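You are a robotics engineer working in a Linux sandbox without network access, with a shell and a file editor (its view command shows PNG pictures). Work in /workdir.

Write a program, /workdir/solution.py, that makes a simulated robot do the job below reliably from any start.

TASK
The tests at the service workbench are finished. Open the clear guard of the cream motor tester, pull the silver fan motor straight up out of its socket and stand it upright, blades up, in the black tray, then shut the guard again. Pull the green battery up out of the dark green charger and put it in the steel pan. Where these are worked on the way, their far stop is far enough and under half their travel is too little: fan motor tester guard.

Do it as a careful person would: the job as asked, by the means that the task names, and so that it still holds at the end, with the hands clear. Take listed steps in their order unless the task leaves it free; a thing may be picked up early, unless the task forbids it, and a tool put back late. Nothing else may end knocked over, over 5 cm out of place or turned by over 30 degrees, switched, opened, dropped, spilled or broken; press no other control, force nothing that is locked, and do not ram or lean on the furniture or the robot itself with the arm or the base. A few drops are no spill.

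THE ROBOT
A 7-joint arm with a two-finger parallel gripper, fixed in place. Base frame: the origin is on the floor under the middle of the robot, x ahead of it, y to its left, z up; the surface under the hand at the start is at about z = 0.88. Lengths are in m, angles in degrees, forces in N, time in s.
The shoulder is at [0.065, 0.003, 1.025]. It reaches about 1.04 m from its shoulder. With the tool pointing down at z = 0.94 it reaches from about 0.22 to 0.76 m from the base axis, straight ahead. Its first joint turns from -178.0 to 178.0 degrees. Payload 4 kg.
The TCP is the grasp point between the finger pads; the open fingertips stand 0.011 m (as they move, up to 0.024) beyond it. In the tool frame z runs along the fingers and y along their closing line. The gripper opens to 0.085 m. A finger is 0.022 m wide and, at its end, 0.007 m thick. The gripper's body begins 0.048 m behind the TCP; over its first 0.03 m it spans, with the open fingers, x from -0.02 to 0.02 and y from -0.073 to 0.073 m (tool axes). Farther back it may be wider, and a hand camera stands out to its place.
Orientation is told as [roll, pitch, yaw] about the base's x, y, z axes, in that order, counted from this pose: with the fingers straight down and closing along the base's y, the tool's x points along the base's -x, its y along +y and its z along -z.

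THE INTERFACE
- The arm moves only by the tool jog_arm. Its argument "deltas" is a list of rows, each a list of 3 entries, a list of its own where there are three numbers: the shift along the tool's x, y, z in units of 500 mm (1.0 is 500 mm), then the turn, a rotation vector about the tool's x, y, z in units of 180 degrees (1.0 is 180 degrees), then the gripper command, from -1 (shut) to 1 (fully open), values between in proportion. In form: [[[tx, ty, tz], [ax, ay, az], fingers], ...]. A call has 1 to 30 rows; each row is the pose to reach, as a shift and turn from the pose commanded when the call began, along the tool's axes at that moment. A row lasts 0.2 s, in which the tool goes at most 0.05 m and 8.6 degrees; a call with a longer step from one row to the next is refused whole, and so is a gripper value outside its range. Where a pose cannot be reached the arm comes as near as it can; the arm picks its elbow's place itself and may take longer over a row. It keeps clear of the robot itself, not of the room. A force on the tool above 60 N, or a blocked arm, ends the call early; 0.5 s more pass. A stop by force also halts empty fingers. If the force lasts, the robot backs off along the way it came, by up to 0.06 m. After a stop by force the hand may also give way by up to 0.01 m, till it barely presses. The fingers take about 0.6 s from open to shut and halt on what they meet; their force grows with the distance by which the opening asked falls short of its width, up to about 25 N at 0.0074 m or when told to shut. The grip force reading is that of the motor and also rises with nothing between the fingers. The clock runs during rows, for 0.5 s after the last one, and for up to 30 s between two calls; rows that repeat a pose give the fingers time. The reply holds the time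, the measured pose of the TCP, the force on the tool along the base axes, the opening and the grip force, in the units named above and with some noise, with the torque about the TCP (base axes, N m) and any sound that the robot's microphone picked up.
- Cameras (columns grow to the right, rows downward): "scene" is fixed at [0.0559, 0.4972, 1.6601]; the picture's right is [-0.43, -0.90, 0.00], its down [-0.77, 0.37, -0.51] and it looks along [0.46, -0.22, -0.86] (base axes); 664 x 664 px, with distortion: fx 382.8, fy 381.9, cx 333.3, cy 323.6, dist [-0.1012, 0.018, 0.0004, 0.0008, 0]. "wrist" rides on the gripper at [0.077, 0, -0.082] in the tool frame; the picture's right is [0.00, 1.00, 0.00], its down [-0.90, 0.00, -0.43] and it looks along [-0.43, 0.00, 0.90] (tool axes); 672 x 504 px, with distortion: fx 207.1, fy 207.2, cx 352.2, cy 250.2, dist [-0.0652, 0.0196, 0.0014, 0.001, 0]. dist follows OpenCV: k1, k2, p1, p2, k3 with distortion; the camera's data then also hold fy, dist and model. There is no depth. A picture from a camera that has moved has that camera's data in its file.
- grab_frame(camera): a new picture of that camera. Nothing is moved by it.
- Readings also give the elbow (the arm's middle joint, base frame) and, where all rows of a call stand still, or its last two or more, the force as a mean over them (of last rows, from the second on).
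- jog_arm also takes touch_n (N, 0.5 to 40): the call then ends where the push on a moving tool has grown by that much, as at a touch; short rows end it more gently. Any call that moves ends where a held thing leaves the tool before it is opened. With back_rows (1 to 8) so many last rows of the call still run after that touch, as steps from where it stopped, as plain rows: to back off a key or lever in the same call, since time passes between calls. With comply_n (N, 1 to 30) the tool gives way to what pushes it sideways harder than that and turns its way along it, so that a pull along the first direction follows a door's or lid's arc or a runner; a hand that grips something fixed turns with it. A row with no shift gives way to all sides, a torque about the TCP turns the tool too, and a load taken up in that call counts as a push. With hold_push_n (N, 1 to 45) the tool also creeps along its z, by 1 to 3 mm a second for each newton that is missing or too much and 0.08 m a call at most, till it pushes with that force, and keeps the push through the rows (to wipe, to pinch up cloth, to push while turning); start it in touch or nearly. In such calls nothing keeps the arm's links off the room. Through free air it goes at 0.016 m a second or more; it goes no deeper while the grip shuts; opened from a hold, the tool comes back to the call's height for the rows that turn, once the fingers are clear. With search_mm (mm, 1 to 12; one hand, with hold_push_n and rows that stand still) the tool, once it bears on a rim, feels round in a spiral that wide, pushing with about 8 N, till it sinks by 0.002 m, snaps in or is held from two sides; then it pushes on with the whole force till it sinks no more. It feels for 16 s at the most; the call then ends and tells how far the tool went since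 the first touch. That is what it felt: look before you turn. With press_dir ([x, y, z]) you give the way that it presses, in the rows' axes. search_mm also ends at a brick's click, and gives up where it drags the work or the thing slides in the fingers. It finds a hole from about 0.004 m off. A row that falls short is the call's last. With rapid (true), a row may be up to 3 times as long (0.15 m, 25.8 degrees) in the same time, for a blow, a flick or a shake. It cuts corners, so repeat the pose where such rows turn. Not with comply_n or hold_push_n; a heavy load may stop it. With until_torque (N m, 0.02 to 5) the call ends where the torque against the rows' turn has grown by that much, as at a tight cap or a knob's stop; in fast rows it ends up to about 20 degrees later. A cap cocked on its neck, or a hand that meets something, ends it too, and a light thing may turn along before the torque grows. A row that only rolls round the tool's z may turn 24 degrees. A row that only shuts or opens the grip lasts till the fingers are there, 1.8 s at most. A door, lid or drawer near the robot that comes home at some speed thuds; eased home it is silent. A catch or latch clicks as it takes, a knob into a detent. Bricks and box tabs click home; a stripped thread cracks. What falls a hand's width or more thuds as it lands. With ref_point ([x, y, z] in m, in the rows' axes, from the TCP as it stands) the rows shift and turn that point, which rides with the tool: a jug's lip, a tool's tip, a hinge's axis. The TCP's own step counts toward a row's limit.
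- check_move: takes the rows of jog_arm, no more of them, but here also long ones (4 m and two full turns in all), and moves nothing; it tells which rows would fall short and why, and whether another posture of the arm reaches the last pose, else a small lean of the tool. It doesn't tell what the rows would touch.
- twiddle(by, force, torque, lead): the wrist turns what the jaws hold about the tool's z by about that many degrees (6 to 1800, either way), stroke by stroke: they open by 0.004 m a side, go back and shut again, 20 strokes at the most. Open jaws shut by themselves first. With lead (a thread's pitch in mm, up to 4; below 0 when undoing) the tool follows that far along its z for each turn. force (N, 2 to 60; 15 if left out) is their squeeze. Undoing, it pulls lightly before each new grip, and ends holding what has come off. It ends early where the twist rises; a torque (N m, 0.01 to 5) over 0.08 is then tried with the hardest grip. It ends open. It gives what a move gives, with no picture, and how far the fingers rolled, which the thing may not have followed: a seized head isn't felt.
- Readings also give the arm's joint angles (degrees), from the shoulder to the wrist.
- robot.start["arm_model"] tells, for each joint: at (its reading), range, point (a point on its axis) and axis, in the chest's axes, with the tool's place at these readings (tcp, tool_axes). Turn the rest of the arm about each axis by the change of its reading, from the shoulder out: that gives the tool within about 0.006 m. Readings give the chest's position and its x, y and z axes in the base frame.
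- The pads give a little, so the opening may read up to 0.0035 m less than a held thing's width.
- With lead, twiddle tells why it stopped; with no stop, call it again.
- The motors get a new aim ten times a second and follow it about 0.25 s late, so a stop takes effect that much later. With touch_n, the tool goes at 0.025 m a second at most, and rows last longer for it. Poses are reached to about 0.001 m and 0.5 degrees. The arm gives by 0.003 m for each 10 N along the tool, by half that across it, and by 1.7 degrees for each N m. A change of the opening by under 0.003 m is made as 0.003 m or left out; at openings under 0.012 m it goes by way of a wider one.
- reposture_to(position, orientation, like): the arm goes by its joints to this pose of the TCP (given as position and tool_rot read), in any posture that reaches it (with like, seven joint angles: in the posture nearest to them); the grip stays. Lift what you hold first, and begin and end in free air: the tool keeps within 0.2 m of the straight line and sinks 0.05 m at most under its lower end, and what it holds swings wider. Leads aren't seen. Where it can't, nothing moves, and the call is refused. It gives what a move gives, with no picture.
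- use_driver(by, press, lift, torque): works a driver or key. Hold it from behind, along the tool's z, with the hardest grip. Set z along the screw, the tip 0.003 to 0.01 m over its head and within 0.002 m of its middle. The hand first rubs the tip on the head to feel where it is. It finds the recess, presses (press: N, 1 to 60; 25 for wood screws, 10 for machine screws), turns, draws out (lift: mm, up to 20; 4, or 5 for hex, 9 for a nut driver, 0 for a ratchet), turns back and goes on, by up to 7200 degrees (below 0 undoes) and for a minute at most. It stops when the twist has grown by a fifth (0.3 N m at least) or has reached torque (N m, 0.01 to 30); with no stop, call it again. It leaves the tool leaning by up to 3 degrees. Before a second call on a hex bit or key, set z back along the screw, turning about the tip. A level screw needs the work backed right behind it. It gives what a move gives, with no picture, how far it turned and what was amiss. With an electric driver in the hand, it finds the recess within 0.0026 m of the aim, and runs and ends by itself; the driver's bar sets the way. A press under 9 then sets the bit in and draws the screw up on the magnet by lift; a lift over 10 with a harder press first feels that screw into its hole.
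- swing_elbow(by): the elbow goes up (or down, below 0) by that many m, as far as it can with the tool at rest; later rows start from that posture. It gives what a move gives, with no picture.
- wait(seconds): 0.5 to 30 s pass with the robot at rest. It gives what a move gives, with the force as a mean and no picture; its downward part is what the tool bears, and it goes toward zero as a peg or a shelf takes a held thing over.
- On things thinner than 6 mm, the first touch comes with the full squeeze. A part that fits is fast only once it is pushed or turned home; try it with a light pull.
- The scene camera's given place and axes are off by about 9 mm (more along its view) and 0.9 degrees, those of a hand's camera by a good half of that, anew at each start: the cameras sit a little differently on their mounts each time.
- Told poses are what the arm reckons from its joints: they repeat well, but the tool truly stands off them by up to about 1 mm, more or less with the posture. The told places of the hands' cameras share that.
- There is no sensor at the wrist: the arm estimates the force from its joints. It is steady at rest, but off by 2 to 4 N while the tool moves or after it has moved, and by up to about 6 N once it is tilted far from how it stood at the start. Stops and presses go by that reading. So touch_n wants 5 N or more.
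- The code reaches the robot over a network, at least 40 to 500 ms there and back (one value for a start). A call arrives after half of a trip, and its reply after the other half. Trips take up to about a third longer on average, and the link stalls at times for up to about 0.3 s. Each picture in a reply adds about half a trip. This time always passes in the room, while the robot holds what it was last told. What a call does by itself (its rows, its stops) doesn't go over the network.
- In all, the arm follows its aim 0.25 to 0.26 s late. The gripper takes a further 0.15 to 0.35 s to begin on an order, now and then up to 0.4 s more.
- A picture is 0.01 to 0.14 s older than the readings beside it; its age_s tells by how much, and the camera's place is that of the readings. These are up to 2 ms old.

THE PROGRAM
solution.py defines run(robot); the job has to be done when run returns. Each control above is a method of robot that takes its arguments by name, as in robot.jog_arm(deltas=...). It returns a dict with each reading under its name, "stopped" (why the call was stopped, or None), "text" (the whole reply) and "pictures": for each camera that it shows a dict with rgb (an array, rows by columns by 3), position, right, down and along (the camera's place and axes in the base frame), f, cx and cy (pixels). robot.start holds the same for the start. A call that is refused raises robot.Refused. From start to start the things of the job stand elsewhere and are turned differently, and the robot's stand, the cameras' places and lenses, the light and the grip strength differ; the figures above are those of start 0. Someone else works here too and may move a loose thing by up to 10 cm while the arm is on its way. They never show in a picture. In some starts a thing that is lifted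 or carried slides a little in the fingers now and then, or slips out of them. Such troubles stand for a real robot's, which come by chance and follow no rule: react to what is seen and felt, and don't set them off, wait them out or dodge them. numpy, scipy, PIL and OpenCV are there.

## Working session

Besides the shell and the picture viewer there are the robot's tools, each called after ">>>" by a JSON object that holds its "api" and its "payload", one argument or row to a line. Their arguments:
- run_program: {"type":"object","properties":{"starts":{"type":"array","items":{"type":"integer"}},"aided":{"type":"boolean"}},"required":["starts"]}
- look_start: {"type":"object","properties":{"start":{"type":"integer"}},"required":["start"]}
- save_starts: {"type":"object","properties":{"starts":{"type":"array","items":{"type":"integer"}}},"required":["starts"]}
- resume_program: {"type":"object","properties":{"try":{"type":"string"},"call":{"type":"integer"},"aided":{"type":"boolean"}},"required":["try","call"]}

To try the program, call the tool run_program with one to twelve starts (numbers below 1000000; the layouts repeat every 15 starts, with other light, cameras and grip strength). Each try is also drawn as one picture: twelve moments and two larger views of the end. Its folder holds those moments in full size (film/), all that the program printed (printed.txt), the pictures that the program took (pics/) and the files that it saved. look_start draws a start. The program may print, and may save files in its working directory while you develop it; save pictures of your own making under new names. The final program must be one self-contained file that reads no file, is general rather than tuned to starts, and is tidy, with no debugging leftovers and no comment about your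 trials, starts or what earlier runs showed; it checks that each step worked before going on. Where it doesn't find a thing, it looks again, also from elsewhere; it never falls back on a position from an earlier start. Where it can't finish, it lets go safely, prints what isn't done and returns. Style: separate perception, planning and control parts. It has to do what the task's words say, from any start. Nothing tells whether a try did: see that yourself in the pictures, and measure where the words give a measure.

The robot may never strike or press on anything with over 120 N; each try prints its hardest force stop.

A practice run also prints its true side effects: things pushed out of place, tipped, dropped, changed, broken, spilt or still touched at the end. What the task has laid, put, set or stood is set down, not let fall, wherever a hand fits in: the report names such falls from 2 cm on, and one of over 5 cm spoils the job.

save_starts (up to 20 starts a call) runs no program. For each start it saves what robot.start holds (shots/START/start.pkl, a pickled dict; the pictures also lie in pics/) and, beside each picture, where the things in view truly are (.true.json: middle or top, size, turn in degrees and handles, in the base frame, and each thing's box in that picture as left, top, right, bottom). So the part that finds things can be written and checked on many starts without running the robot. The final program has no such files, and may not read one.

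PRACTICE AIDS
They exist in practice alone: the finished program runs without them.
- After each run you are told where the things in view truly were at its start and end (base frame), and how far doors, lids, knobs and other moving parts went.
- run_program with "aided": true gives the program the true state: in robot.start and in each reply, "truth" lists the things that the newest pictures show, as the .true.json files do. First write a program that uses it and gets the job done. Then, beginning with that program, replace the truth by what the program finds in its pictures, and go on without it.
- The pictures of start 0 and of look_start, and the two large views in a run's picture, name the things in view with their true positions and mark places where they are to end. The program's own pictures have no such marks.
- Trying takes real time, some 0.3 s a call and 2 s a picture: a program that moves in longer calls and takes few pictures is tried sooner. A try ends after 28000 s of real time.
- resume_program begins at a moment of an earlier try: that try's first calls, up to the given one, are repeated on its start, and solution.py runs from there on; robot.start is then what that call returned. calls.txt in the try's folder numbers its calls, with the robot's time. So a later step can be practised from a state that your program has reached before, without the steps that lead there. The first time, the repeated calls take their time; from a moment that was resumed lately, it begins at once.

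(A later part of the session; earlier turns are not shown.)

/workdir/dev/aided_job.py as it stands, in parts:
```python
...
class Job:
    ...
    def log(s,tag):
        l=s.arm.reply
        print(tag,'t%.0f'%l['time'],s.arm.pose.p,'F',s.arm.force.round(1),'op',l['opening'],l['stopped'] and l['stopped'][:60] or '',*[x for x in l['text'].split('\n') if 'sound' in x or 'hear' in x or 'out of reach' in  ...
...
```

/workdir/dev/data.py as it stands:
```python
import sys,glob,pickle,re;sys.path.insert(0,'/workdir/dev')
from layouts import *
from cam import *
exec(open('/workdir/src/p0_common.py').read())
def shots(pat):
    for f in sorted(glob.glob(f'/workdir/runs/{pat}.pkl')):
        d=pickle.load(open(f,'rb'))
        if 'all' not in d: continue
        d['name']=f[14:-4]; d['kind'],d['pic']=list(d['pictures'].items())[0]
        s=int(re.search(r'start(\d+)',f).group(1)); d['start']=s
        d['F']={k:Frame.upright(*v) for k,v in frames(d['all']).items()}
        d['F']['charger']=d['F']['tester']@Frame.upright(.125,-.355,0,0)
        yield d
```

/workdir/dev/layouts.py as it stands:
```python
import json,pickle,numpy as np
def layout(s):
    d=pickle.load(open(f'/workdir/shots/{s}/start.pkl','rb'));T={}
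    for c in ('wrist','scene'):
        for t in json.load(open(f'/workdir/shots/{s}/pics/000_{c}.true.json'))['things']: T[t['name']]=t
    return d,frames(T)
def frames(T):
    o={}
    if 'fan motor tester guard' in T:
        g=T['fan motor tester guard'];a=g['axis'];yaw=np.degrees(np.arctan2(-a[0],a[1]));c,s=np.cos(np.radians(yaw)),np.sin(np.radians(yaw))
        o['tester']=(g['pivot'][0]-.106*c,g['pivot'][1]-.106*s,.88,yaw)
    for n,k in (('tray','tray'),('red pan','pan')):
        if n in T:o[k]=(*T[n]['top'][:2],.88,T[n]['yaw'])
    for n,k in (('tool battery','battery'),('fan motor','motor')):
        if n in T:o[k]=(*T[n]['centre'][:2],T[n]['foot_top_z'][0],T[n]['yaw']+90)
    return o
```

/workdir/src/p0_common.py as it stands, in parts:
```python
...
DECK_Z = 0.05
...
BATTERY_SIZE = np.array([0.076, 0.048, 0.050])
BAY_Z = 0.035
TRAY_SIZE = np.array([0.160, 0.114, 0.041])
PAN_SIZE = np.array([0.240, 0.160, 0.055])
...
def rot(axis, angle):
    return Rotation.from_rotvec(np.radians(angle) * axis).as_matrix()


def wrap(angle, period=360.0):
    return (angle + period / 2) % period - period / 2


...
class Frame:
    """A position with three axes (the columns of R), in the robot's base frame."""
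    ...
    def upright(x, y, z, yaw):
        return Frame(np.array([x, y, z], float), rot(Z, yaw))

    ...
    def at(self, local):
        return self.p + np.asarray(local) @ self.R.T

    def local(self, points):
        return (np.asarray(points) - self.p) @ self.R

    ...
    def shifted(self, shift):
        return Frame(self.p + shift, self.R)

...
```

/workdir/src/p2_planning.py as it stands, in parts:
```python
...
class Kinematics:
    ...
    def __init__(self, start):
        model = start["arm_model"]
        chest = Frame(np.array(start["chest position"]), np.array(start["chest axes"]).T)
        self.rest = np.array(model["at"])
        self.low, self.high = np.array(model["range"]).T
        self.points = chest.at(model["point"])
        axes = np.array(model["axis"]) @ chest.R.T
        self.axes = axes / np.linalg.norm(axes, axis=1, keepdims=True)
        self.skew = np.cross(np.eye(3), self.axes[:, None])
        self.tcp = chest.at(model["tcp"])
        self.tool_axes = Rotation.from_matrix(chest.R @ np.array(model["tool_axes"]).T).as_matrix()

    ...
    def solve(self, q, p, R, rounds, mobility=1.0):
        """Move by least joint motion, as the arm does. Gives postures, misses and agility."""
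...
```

```bash
cd /workdir && cat > src/p1_perception.py <<'E'
# ======================================================================================
# Perception
# ======================================================================================

# Warmth, greenness and lightness, as log ratios to the bench's wood: usual values and spreads.
COLOURS = {
    "wood": ((0.0, 0.0, 0.0), (0.20, 0.08, 0.55)),
    "cream": ((-0.46, 0.0, 0.45), (0.17, 0.08, 0.35)),
    "steel": ((-0.52, -0.03, 0.10), (0.17, 0.06, 0.65)),
    "black": ((-0.56, -0.04, -1.30), (0.22, 0.09, 0.85)),
    "display": ((-0.70, 0.25, -2.00), (0.45, 0.40, 0.80)),
    "key": ((-0.75, 0.55, 0.10), (0.50, 0.35, 0.60)),
    "brass": ((0.60, 0.25, 0.20), (0.55, 0.25, 0.60)),
    "charger": ((-0.53, 0.07, -0.75), (0.15, 0.06, 0.50)),
    "battery": ((-0.66, 0.125, -0.40), (0.12, 0.05, 0.55)),
    "hub": ((-0.46, -0.02, -0.80), (0.22, 0.09, 0.45)),
    "blade": ((-0.44, 0.0, 0.05), (0.17, 0.07, 0.45)),
}
BLURS = (1.0, 2.0, 3.5)

# Which of x, y, z and the turns about them are unknown.
FIXED = np.zeros(6)
ON_A_LEVEL = np.array([1.0, 1, 0, 0, 0, 1])
ANYHOW = np.ones(6)


@dataclass
class Model:
    """What a thing looks like, sampled in its own frame."""
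    edges: np.ndarray    # rows of a point, a direction and the normals of the two faces there
    patches: np.ndarray  # rows of a point, a normal and the index of a colour

    def __add__(self, other):
        return Model(np.vstack([self.edges, other.edges]), np.vstack([self.patches, other.patches]))

    def placed(self, frame):
        edges, patches = self.edges @ frame.R.T, self.patches.copy()
        edges[:, 0] += frame.p
        patches[:, :3], patches[:, 3:6] = frame.at(patches[:, :3]), patches[:, 3:6] @ frame.R.T
        return Model(edges, patches)

    def where(self, test):
        return Model(self.edges[test(self.edges[:, 0])], self.patches[test(self.patches[:, :3])])

    @property
    def radius(self):
        return np.linalg.norm(self.edges[:, 0], axis=1).mean()


def rectangle(x0, x1, y0, y1, z):
    return np.array([[x0, y0, z], [x1, y0, z], [x1, y1, z], [x0, y1, z]])


def centred(length, width, z):
    return rectangle(-length / 2, length / 2, -width / 2, width / 2, z)


def circle(radius, z, count=10):
    return np.array([rot(Z, 360 * k / count) @ [radius, 0, z] for k in range(count)])


def spread_over(corners, counts):
    """A grid of points inside a four-sided face."""
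    u, v = [part.reshape(-1, 1) for part in np.meshgrid(*[(np.arange(n) + 0.5) / n for n in counts])]
    a, b, c, d = corners
    return (1 - v) * (a + u * (b - a)) + v * (d + u * (c - d))


def painted(points, colour, normal=Z):
    rows = [[*point, *normal, list(COLOURS).index(colour)] for point in points]
    return Model(np.empty((0, 4, 3)), np.array(rows))


def outline(top, bottom=None, spacing=0.012, rounding=0.0):
    """The edges of a convex solid between two level polygons, or of one flat polygon."""
    bottom = top - 1e-4 * Z if bottom is None else bottom
    sides = np.cross(np.roll(top, -1, axis=0) - top, top - bottom)
    sides /= np.linalg.norm(sides, axis=1, keepdims=True)
    rows = []
    for k, side in enumerate(sides):
        after = (k + 1) % len(top)
        for a, b, other in ((top[k], top[after], Z), (bottom[k], bottom[after], -Z),
                            (top[k], bottom[k], sides[k - 1])):
            length = np.linalg.norm(b - a)
            count = round((length - 2 * rounding) / spacing)
            for place in rounding + (np.arange(count) + 0.5) / max(count, 1) * (length - 2 * rounding):
                rows.append([a + place / length * (b - a), (b - a) / length, side, other])
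    return Model(np.array(rows), np.empty((0, 7)))


def block(x0, x1, y0, y1, z0, z1, colour, counts, spacing=0.012):
    top = rectangle(x0, x1, y0, y1, z1)
    return outline(top, top - max(z1 - z0, 1e-4) * Z, spacing) + painted(spread_over(top, counts), colour)


def surroundings(length, width):
    corners = centred(length, width, 0.0)
    return painted(np.linspace(corners, np.roll(corners, 1, axis=0), 4, endpoint=False).reshape(-1, 3), "wood")


def tester_model():
    deck = outline(rectangle(-0.2085, 0.1285, -0.1285, 0.1285, DECK_Z - 0.002), spacing=0.016, rounding=0.012)
    return (deck.where(lambda p: p[:, 0] < 0.1)
            + painted(spread_over(rectangle(-0.203, -0.187, -0.125, 0.125, DECK_Z), (1, 8)), "cream")
            + painted(spread_over(rectangle(-0.155, -0.06, -0.12, 0.12, DECK_Z), (2, 6)), "cream")
            + block(-0.184, -0.156, 0.010, 0.110, DECK_Z, DECK_Z, "display", (2, 6), 0.007)
            + block(-0.181, -0.159, -0.060, -0.020, DECK_Z, DECK_Z + 0.006, "key", (2, 3), 0.008)
            + block(-0.188, -0.152, -0.111, -0.089, DECK_Z, DECK_Z + 0.007, "key", (3, 2), 0.008))


def charger_model():
    top = rectangle(-0.105, 0.055, -0.165, 0.042, BAY_Z)
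    model = outline(top, top - BAY_Z * Z, 0.016, 0.008) + painted(spread_over(top, (4, 6)), "charger")
    model += block(-0.063, -0.027, -0.161, -0.139, BAY_Z, BAY_Z + 0.007, "key", (3, 2), 0.008)
    for y in (0.0, -0.078):
        model += block(-0.096, -0.076, y - 0.023, y + 0.023, BAY_Z, BAY_Z, "display", (1, 3), 0.008)
    return model + surroundings(0.21, 0.26).placed(Frame.upright(-0.025, -0.06, 0, 0))


def tray_model():
    rim = centred(0.159, 0.113, TRAY_SIZE[2])
    return (outline(rim, centred(0.150, 0.104, 0), 0.008, 0.012)
            + painted(spread_over(rim, (7, 5)), "black") + surroundings(0.21, 0.165))


def pan_model():
    rim = centred(0.251, 0.171, PAN_SIZE[2])
    return (outline(rim, spacing=0.012, rounding=0.02)
            + outline(centred(0.235, 0.155, PAN_SIZE[2]), spacing=0.024, rounding=0.02)
            + painted(spread_over(rim, (7, 5)), "steel") + surroundings(0.31, 0.23))


def battery_model():
    """About the battery's middle."""
    half = BATTERY_SIZE / 2
    model = outline(centred(*2 * half[:2] - 0.002, half[2] - 0.001), centred(*2 * half[:2] - 0.002, 0.001 - half[2]),
                    0.008, 0.005)
    for axis, side in itertools.product(range(3), (-1, 1)):
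        face = np.roll(centred(2, 2, side), axis + 1, axis=1) * half
        model += painted(spread_over(face, (4, 4)), "battery", side * np.eye(3)[axis])
    return model


def fan_model():
    """About the middle of the blades."""
    model = outline(circle(0.014, 0.007), circle(0.014, 0.0), 0.008) + painted(circle(0.007, 0.007), "hub")
    blade = block(0.016, 0.062, -0.014, 0.014, 0.0, 0.0, "blade", (3, 2), 0.009).where(lambda p: p[:, 0] > 0.02)
    for k in range(5):
        model += blade.placed(Frame.upright(0, 0, 0, 72 * k))
    return model


MODELS = {"tester": tester_model(), "charger": charger_model(), "tray": tray_model(), "pan": pan_model(),
          "battery": battery_model(), "fan": fan_model()}


class Camera:
    """Holds how a camera sits off the place that is told for it."""

    def __init__(self, shift, turn):
        self.doubt = np.repeat([shift, np.radians(turn)], 3)
        self.offset = np.zeros(6)


class View:
    """An undistorted picture with maps of its colours and edges."""

    def __init__(self, picture, camera, lowest_row=None):
        self.camera = camera
        axes = np.array([picture["right"], picture["down"], picture["along"]]).T
        self.told = Frame(np.array(picture["position"]), Rotation.from_matrix(axes).as_matrix())
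        lens = np.array([[picture["f"], 0, picture["cx"]], [0, picture["fy"], picture["cy"]], [0, 0, 1]])
        self.lens = lens + [[0, 0, 30], [0, 0, 30], [0, 0, 0]]
        height, width = picture["rgb"].shape[:2]
        x, y = cv2.initUndistortRectifyMap(lens, np.array(picture["dist"]), None, self.lens,
                                           (width + 60, height + 60), cv2.CV_32FC1)
        seen = (x > 2) & (x < width - 3) & (y > 2) & (y < (lowest_row or height - 3))
        seen[[0, -1]], seen[:, [0, -1]] = False, False
        self.seen = seen[..., None].astype(np.float32)
        self.rgb = cv2.remap(picture["rgb"].astype(np.float32), x, y, cv2.INTER_LINEAR,
                             borderMode=cv2.BORDER_REPLICATE)
        self.colours = self._colour_maps()
        self.gradient, self.edges = self._edge_maps()

    def _colour_maps(self):
        red, green, blue = np.log(cv2.GaussianBlur(self.rgb, (0, 0), 1.0) + 8).transpose(2, 0, 1)
        tone = np.dstack([red - blue, green - (red + blue) / 2, green])
        wood = (red - blue > 0.42) & (red - green > 0.12) & (green > 3.6)
        tone -= np.median(tone[wood], axis=0) if wood.sum() > 2000 else np.float32([0.65, 0.05, 4.7])
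        maps = [1 / (1 + (((tone - np.float32(usual)) / np.float32(spread)) ** 2).sum(axis=2) ** 2 / 2)
                for usual, spread in COLOURS.values()]
        return (2 * np.dstack(maps) - 1) * self.seen

    def _edge_maps(self):
        """The gradient of each channel, and edge directions as doubled angles at several blurs."""
        soft = cv2.GaussianBlur(np.sqrt(self.rgb + 8), (0, 0), 0.8)
        gx, gy = (cv2.Sobel(soft, -1, dx, 1 - dx, scale=1 / 8) * self.seen for dx in (1, 0))
        doubled = np.dstack([(gy * gy - gx * gx).sum(axis=2), -2 * (gx * gy).sum(axis=2)])
        doubled /= np.linalg.norm(doubled, axis=2, keepdims=True) + 0.06
        return np.stack([gx, gy], axis=3), [cv2.GaussianBlur(doubled, (0, 0), blur) * blur ** 0.6 * self.seen
                                            for blur in BLURS]

    def frame(self, change=0.0):
        offset = self.camera.offset + change
        return self.told @ Frame(offset[:3], Rotation.from_rotvec(offset[3:]).as_matrix())

    def project(self, points, change=0.0):
        ray = self.frame(change).local(points) @ self.lens.T
        return ray[..., :2] / np.maximum(ray[..., 2:], 0.01)

    def _pixels(self, rays):
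        depth = np.maximum(rays[:, 2], 0.01)
        u, v = rays[:, 0] / depth, rays[:, 1] / depth
        height, width = self.seen.shape[:2]
        index = np.clip(v + 0.5, 0, height - 1).astype(int) * width + np.clip(u + 0.5, 0, width - 1).astype(int)
        return u, v, index * (rays[:, 2] > 0.01)

    def rate(self, model, p, R, level=None):
        """How well the model's colours, and its edges at a level of blur, fit in many poses."""
        frame = self.frame()
        to_image = self.lens @ frame.R.T
        turn, shift = np.float32(to_image @ R), np.float32((p - frame.p) @ to_image.T)[..., None]
        eye = np.float32(np.einsum("nij,ni->nj", R, frame.p - p))
        points, normals, colours = np.split(np.float32(model.patches), [3, 6], axis=1)
        shown = eye @ normals.T > (points * normals).sum(axis=1)
        index = self._pixels(turn @ points.T + shift)[2]
        fit = self.colours.reshape(-1)[index * len(COLOURS) + colours.T.astype(int)]
        colour = (fit * shown).sum(axis=1) / np.maximum(shown.sum(axis=1), 1)
        if level is None:
            return colour
        points, directions = np.float32(model.edges[:, :2]).transpose(1, 0, 2)
        shown = on_outline(model.edges, eye)
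        u, v, index = self._pixels(turn @ points.T + shift)
        along = turn @ directions.T
        du, dv = along[:, 0] - u * along[:, 2], along[:, 1] - v * along[:, 2]
        edge = self.edges[level].reshape(-1, 2)[index]
        fit = (edge[..., 0] * (du * du - dv * dv) + edge[..., 1] * 2 * du * dv) / (du * du + dv * dv + 1e-9)
        return (colour + (fit * shown).sum(axis=1) / np.maximum(shown.sum(axis=1), 1)) / 2

    def nearest_edges(self, model, pose, reach):
        """For the outline's points: the normals in the picture, the edges' pixels and their trust."""
        edges = model.edges[on_outline(model.edges, pose.local(self.frame().p)[None])[0]]
        pixels = self.project(pose.at(edges[:, 0]))
        normals = (self.project(pose.at(edges[:, 0] + 0.001 * edges[:, 1])) - pixels) @ [[0, 1], [-1, 0]]
        normals /= np.linalg.norm(normals, axis=1, keepdims=True) + 1e-9
        steps = np.arange(-reach, reach + 0.1, 0.25)
        line = np.float32(pixels[:, None] + steps[:, None] * normals[:, None])
        gradient = np.stack([cv2.remap(self.gradient[..., k].copy(), line, None, cv2.INTER_CUBIC)
                             for k in (0, 1)], axis=3)
        strength = np.linalg.norm((gradient * normals[:, None, None]).sum(axis=3), axis=2)
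        peak = strength > np.maximum(np.roll(strength, 1, axis=1), np.roll(strength, -1, axis=1))
        peak[:, [0, -1]] = False
        best = np.argmax(strength * peak / (1 + (steps / reach) ** 2), axis=1)
        found = (strength * peak)[np.arange(len(best)), best]
        return edges[:, 0], normals, line[np.arange(len(best)), best], found ** 2 / (found ** 2 + 0.1)


def on_outline(edges, eyes):
    """Which edge points have just one of their two faces turned to each eye."""
    facing = [eyes @ edges[:, k].T > (edges[:, 0] * edges[:, k]).sum(axis=1) for k in (2, 3)]
    return facing[0] ^ facing[1]


def rate(model, views, p, R, level=None):
    parts = np.array_split(np.arange(len(p)), 1 + len(p) // 2000)
    return np.concatenate([np.mean([view.rate(model, p[k], R[k], level) for view in views], axis=0)
                           for k in parts])


def quality(model, views, pose):
    return rate(model, views, pose.p[None], pose.R[None], 0)[0]


def search(model, views, p, R, freedom, random):
    """Climb from the most promising of many seed poses to the pose that fits the views best."""
    score = rate(model, views, p, R)
    tries = int(4 * freedom.sum())
    for count, stride, level in ((300, 0.008, 2), (200, 0.006, 2), (120, 0.005, 2), (70, 0.004, 1), (40, 0.003, 1),
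                                 (25, 0.002, 1), (15, 0.002, 0), (10, 0.001, 0), (10, 0.001, 0)):
        best = np.argsort(-score)[:count]
        steps = random.normal(size=(len(best), tries, 6)) * freedom * np.repeat([stride, stride / model.radius], 3)
        steps[:, 0] = 0
        p = (p[best, None] + steps[..., :3]).reshape(-1, 3)
        R = Rotation.from_rotvec(steps[..., 3:].reshape(-1, 3)).as_matrix() @ np.repeat(R[best], tries, axis=0)
        score = rate(model, views, p, R, level)
        winners = score.reshape(-1, tries).argmax(axis=1) + tries * np.arange(len(best))
        p, R, score = p[winners], R[winners], score[winners]
    return Frame(p[score.argmax()], R[score.argmax()])


def adjust(model, views, pose, freedom, camera=None, reaches=(3, 3, 2, 2)):
    """Fit the pose to the edges to a fraction of a pixel, and with it a camera's offset."""
    def moved(change):
        return Frame(pose.p + change[:3], Rotation.from_rotvec(change[3:6]).as_matrix() @ pose.R)

    def misses(change):
        return np.concatenate([((view.project(moved(change).at(points), change[6:]) - pixels) * normals).sum(axis=1)
                               for view, (points, normals, pixels, _) in zip(views, matches)])

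    doubt = np.concatenate([freedom * np.repeat([0.01, 0.1], 3), camera.doubt if camera else FIXED])
    free = np.flatnonzero(doubt)
    for reach in reaches:
        matches = [view.nearest_edges(model, pose, reach) for view in views]
        trust, miss = np.concatenate([match[3] for match in matches]), misses(np.zeros(12))
        slopes = np.array([(misses(1e-5 * np.eye(12)[k]) - miss) / 1e-5 for k in free]).T * doubt[free]
        so_far = np.concatenate([FIXED, camera.offset if camera else FIXED])[free] / doubt[free]
        step = np.zeros(len(free))
        for _ in range(4):
            weights = trust / (1 + ((miss + slopes @ step) / (reach / 3)) ** 2)
            step = -np.linalg.solve(slopes.T * weights @ slopes + np.eye(len(free)),
                                    slopes.T * weights @ miss + so_far)
        change = np.zeros(12)
        change[free] = step * doubt[free]
        pose = moved(change)
        if camera:
            camera.offset += change[6:]
    return pose
E
cat > dev/pt.py <<'E'
from data import *
import time
exec(open('/workdir/src/p1_perception.py').read())
np.set_printoptions(precision=1,suppress=True,linewidth=200)
rng=np.random.default_rng(0)
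def level_seeds(c,r,n,z=.88):
    a=rng.uniform(0,2*np.pi,n);q=r*np.sqrt(rng.random(n))
    return np.c_[c[0]+q*np.cos(a),c[1]+q*np.sin(a),np.full(n,z)],Rotation.from_rotvec(rng.uniform(-np.pi,np.pi,(n,1))*Z).as_matrix()
def draw(view,model,pose,im=None,col=(0,0,255),sc=1):
    if im is None: im=cv2.resize(view.rgb[...,::-1].astype('uint8'),None,fx=sc,fy=sc,interpolation=cv2.INTER_CUBIC)
    e=model.edges[on_outline(model.edges,pose.local(view.frame().p)[None])[0]]
    for u in view.project(pose.at(e[:,0])):
        if np.abs(u).max()<3000: cv2.circle(im,tuple((((u+.5)*sc-.5)*16).astype(int)),16,col,-1,cv2.LINE_AA,4)
    return im
def err(f,t,per=360): return np.r_[(f.p-t.p)*1000,wrap(f.yaw-t.yaw,per)]
E
cat > dev/t1.py <<'E'
from pt import *
for s in range(15):
    d,L=layout(s);T={k:Frame.upright(*v) for k,v in L.items()};T['charger']=T['tester']@Frame.upright(.125,-.355,0,0)
    t0=time.time();v=View(d['pictures']['scene'],Camera(.009,.9));o=[]
    for k in('tester','charger','tray','pan'):
        f=search(MODELS[k],[v],*level_seeds((.15,0),.8,100000),ON_A_LEVEL,rng)
        e=err(f,T[k],180 if k in('tray','pan') else 360);o.append('%s %4.0f %4.0f %4.0f q%.2f'%(k,e[0],e[1],e[3],quality(MODELS[k],[v],f)))
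    print(s,' | '.join(o),'%.1fs'%(time.time()-t0))
E
cd dev && python t1.py
```

```text
0 tester    1    5    0 q0.84 | charger   10    1   -2 q0.50 | tray   -0    5    1 q0.81 | pan    5    2    0 q0.74 1.1s
1 tester    0   -9    0 q0.78 | charger    1   -6   -1 q0.62 | tray  489  -99   87 q0.29 | pan    4  -10   -0 q0.79 1.1s
2 tester    3   10    1 q0.65 | charger    6   14   -1 q0.61 | tray -646 -234  -15 q0.18 | pan    8   12   -0 q0.80 1.1s
3 tester   -7  -16   -0 q0.73 | charger    3  -27   -1 q0.46 | tray   -8  -10   -1 q0.79 | pan   -3  -25   -0 q0.72 1.1s
4 tester    0   -9    0 q0.69 | charger   15   -5   -1 q0.66 | tray   -2  -15   -1 q0.51 | pan   20  -10    0 q0.77 1.1s
5 tester    2   21    1 q0.86 | charger    7   21   -1 q0.59 | tray    3   15    1 q0.78 | pan    6   19    1 q0.85 1.0s
6 tester   15   14    1 q0.50 | charger   13    1   -1 q0.54 | tray   10    7    2 q0.47 | pan   10    3   -0 q0.78 1.0s
7 tester  -11   -3   -1 q0.84 | charger  -17    1   -1 q0.52 | tray   -8    3   -1 q0.69 | pan  -16    4   -2 q0.71 1.0s
8 tester    8   -1   -1 q0.79 | charger   18   -9   -4 q0.46 | tray    4   -1    3 q0.77 | pan    9   -3   -0 q0.66 1.1s
9 tester   21    0    0 q0.64 | charger    7   -8   -1 q0.52 | tray  348  -55   22 q0.25 | pan -308  194   53 q0.47 1.1s
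10 tester    6  -14   -0 q0.87 | charger    5  -16   -0 q0.50 | tray    7  -10   -2 q0.74 | pan    2  -11    1 q0.64 1.0s
11 tester    4   16    2 q0.86 | charger   13   18    0 q0.53 | tray    4    9    0 q0.79 | pan   10   12    1 q0.71 1.0s
12 tester   13    2    1 q0.73 | charger   13   -2    0 q0.56 | tray  391  -60    7 q0.25 | pan   11   -0    0 q0.73 1.0s
13 tester   10    3    0 q0.76 | charger   17    0   -0 q0.49 | tray   14    3   -0 q0.69 | pan   12    1    1 q0.65 1.1s
14 tester   -8    4   -0 q0.85 | charger   -4    9   -1 q0.45 | tray   -6    5    1 q0.75 | pan   -5    8    1 q0.65 1.0s
```

```bash
cd /workdir/dev && cat > t2.py <<'E'
from pt import *
def wv(d,cam,hide=True): return View(d['pic'],cam,280 if hide else None)
def tilt_seeds(c,r,n,tilt):
    p,R=level_seeds(c,r,n,c[2]);p[:,2]+=rng.normal(size=n)*.005
    return p,Rotation.from_rotvec(rng.normal(size=(n,3))*[tilt,tilt,0]).as_matrix()@R
def calibrate(run):
    cam=Camera(.005,.5);D=[next(shots(f'{run}/{k}*')) for k in('00','02','04')];V=[wv(d,cam) for d in D];T=D[0]['F']['tester']
    f=search(MODELS['tester'],V[:2],*level_seeds(T.p,.06,20000),ON_A_LEVEL,rng);e0=err(f,T)
    f=adjust(MODELS['tester'],V[:2],f,ON_A_LEVEL,cam,(7,6,5,4,3,2,2));e1=err(f,T)
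    f=adjust(MODELS['tester'],V,f,ON_A_LEVEL,cam,(4,3,2,2))
    return cam,V,f,T,e0,e1
RUNS=['015_start0','013_start1','017_start2','013_start3','017_start4','017_start5','013_start6','017_start7','017_start8','017_start9']
if __name__=='__main__':
  for run in RUNS:
    cam,V,f,T,e0,e1=calibrate(run)
    print(run[4:],e0[[0,1,3]],e1[[0,1,3]],err(f,T)[[0,1,3]],'cam',cam.offset[:3]*1000,np.degrees(cam.offset[3:]),np.round([quality(MODELS['tester'],[v],f) for v in V],2)*100)
    o=[]
    for k,tag in(('tray','look_tray'),('pan','look_pan'),('charger','look_battery')):
        d=next(shots(f'{run}/*{tag}'));v=wv(d,cam);t=d['F'][k]
        g=search(MODELS[k],[v],*level_seeds(t.p,.15,20000),ON_A_LEVEL,rng);g=adjust(MODELS[k],[v],g,ON_A_LEVEL)
        o.append('%s %s q%.2f'%(k,err(g,t,180)[[0,1,3]],quality(MODELS[k],[v],g)))
    D=[next(shots(f'{run}/*{k}')) for k in('look_battery','bat_hi')];V=[wv(d,cam) for d in D];t=D[0]['F']['battery'].shifted(.025*Z)
    g=search(MODELS['battery'],V,*tilt_seeds(t.p,.1,40000,.2),ANYHOW,rng);g=adjust(MODELS['battery'],V,g,ANYHOW)
    o.append('bat %s t%.0f q%.2f'%(err(g,t,180),np.degrees(np.arccos(g.R[2,2])),quality(MODELS['battery'],V,g)))
    D=[next(shots(f'{run}/*{k}')) for k in('motor_hi','motor_pre')];V=[wv(d,cam) for d in D];t=D[0]['F']['motor'].shifted(.066*Z)
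    g=search(MODELS['fan'],V,*tilt_seeds(t.p,.1,40000,.2),ANYHOW,rng);g=adjust(MODELS['fan'],V,g,ANYHOW)
    o.append('fan %s t%.0f q%.2f'%(T.local(g.p)*1000-[0,0,116],np.degrees(np.arccos(g.R[2,2])),quality(MODELS['fan'],V,g)))
    print('    ',' '.join(o))
E
python t2.py
```

```text
start0 [ 2.2  3.1 -0.4] [ 1.1  0.8 -0.8] [ 1.   0.3 -1.3] cam [-1.5 -1.2 -3.7] [-0.6  0.3  0.5] [81. 59. 57.]
     tray [ 1.9 -1.6 -1.1] q0.52 pan [-1.1  0.9 -1.7] q0.75 charger [ 3.   2.1 -2.3] q0.56 bat [ 0.2  1.8 -0.2 -1. ] t8 q0.66 fan [2.8 1.5 1. ] t1 q0.80
start1 [-4.   3.2 -0.1] [-0.7  1.   0.1] [-1.1  0.7 -0.6] cam [-0.6 -3.9 -5.9] [ 0.3 -0.   0.8] [77. 67. 59.]
     tray [-2.1 -1.5 -0.4] q0.56 pan [ 0.7  1.4 -0.6] q0.82 charger [ 1.7 -1.  -1.5] q0.51 bat [ 2.7 -4.7 12.7 -0.2] t7 q0.60 fan [-1.   0.3  1.2] t1 q0.77
start2 [-1.1  4.9 -0.6] [-1.2  1.2 -0.3] [-1.1  1.  -0.9] cam [-3.4 -4.4  9.6] [-0.6  0.2  0.6] [82. 69. 62.]
     tray [-1.7 -1.  -1. ] q0.57 pan [ 0.2  0.3 -0.6] q0.78 charger [-1.9 -1.2 -1.6] q0.47 bat [ 1.6 -2.   9.1 -0.5] t2 q0.70 fan [-0.8  3.2  0.6] t1 q0.79
start3 [-3.5 -2.   0.3] [1.3 0.5 0.6] [ 0.6 -0.1 -0.3] cam [-2.4 -5.   0.2] [-0.1  0.5  1. ] [82. 63. 61.]
     tray [ 2.2 -2.6 -0.3] q0.72 pan [ 0.1  0.2 -0.4] q0.76 charger [ 2.4  1.3 -1.3] q0.48 bat [-0.7  0.2  3.9 -0.2] t9 q0.72 fan [ 1.9  0.5 -1.2] t1 q0.78
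start4 [-0.8  4.2 -0.4] [-0.8 -0.9 -0.3] [-1.3 -0.4 -0.9] cam [ 0.8 -0.9  1.1] [0.2 0.5 0.7] [82. 64. 61.]
     tray [-2.8 -2.8 -1. ] q0.66 pan [-1.   1.2 -1.2] q0.83 charger [-2.4 -1.3 -2. ] q0.54 bat [-0.6  1.9  0.1 -0.1] t8 q0.65 fan [ 0.8  0.5 -0.2] t1 q0.81
start5 [3.7 4.9 0. ] [ 7.2  5.5 -0.1] [ 7.2  5.4 -0.2] cam [ 2.1 -4.1  3.6] [ 0.  -0.4  0.1] [80. 19. 14.]
     tray [-2.9  0.2 -0.5] q0.61 pan [ 2.4  7.  -0.5] q0.81 charger [ 7.9  6.5 -0.8] q0.54 bat [ 9.7  4.8  7.1 -0. ] t1 q0.73 fan [5.6 5.2 3.2] t1 q0.81
start6 [-10.    6.5  -0.2] [0.6 0.  0. ] [ 0.   0.  -0.6] cam [ 1.4 -4.7  5.1] [0.5 0.5 1.1] [78. 67. 58.]
     tray [-3.  -2.3 -0.3] q0.71 pan [-0.7 -0.5 -1.3] q0.75 charger [ 2.4 -0.1 -1.9] q0.48 bat [-0.4  0.7  2.4 -1.4] t7 q0.66 fan [-0.1  3.   0.6] t1 q0.76
start7 [-0.5  2.   0. ] [-1.2 -1.1 -0.3] [-1.3 -1.  -0.5] cam [-1.3 -0.7  2. ] [-0.7  0.2  0.4] [78. 67. 62.]
     tray [ 0.2 -3.  -0.8] q0.60 pan [-1.5 -0.5 -0.7] q0.78 charger [ 0.2 -1.8 -1.5] q0.49 bat [-2.5  0.6  2.3 -1.2] t8 q0.66 fan [-1.8  0.8  1. ] t1 q0.82
start8 [ 1.8  3.7 -0.4] [ 1.   0.2 -0.3] [ 0.6  0.4 -0.2] cam [-1.2  4.1  5.9] [ 0.1  0.1 -0.1] [79. 59. 63.]
     tray [ 3.  -1.7  0.3] q0.57 pan [ 0.5 -0.1 -0.6] q0.76 charger [ 2.9  0.8 -1.2] q0.56 bat [-0.1 -0.7  4.1 -0.5] t7 q0.68 fan [ 1.2 -0.1  0. ] t1 q0.80
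start9 [5.2 1.2 0.5] [-0.2 -1.7  0.2] [-0.4 -1.1 -0.6] cam [-0.5  0.8  5.5] [-0.   0.2  0.7] [82. 68. 64.]
     tray [-2.2 -2.1 -1. ] q0.64 pan [ 0.6 -0.4 -0.4] q0.74 charger [-1.9 -2.5 -1.5] q0.50 bat [ 1.1 -6.4  9.6 -0.4] t6 q0.54 fan [1.  0.7 1.2] t1 q0.82
```

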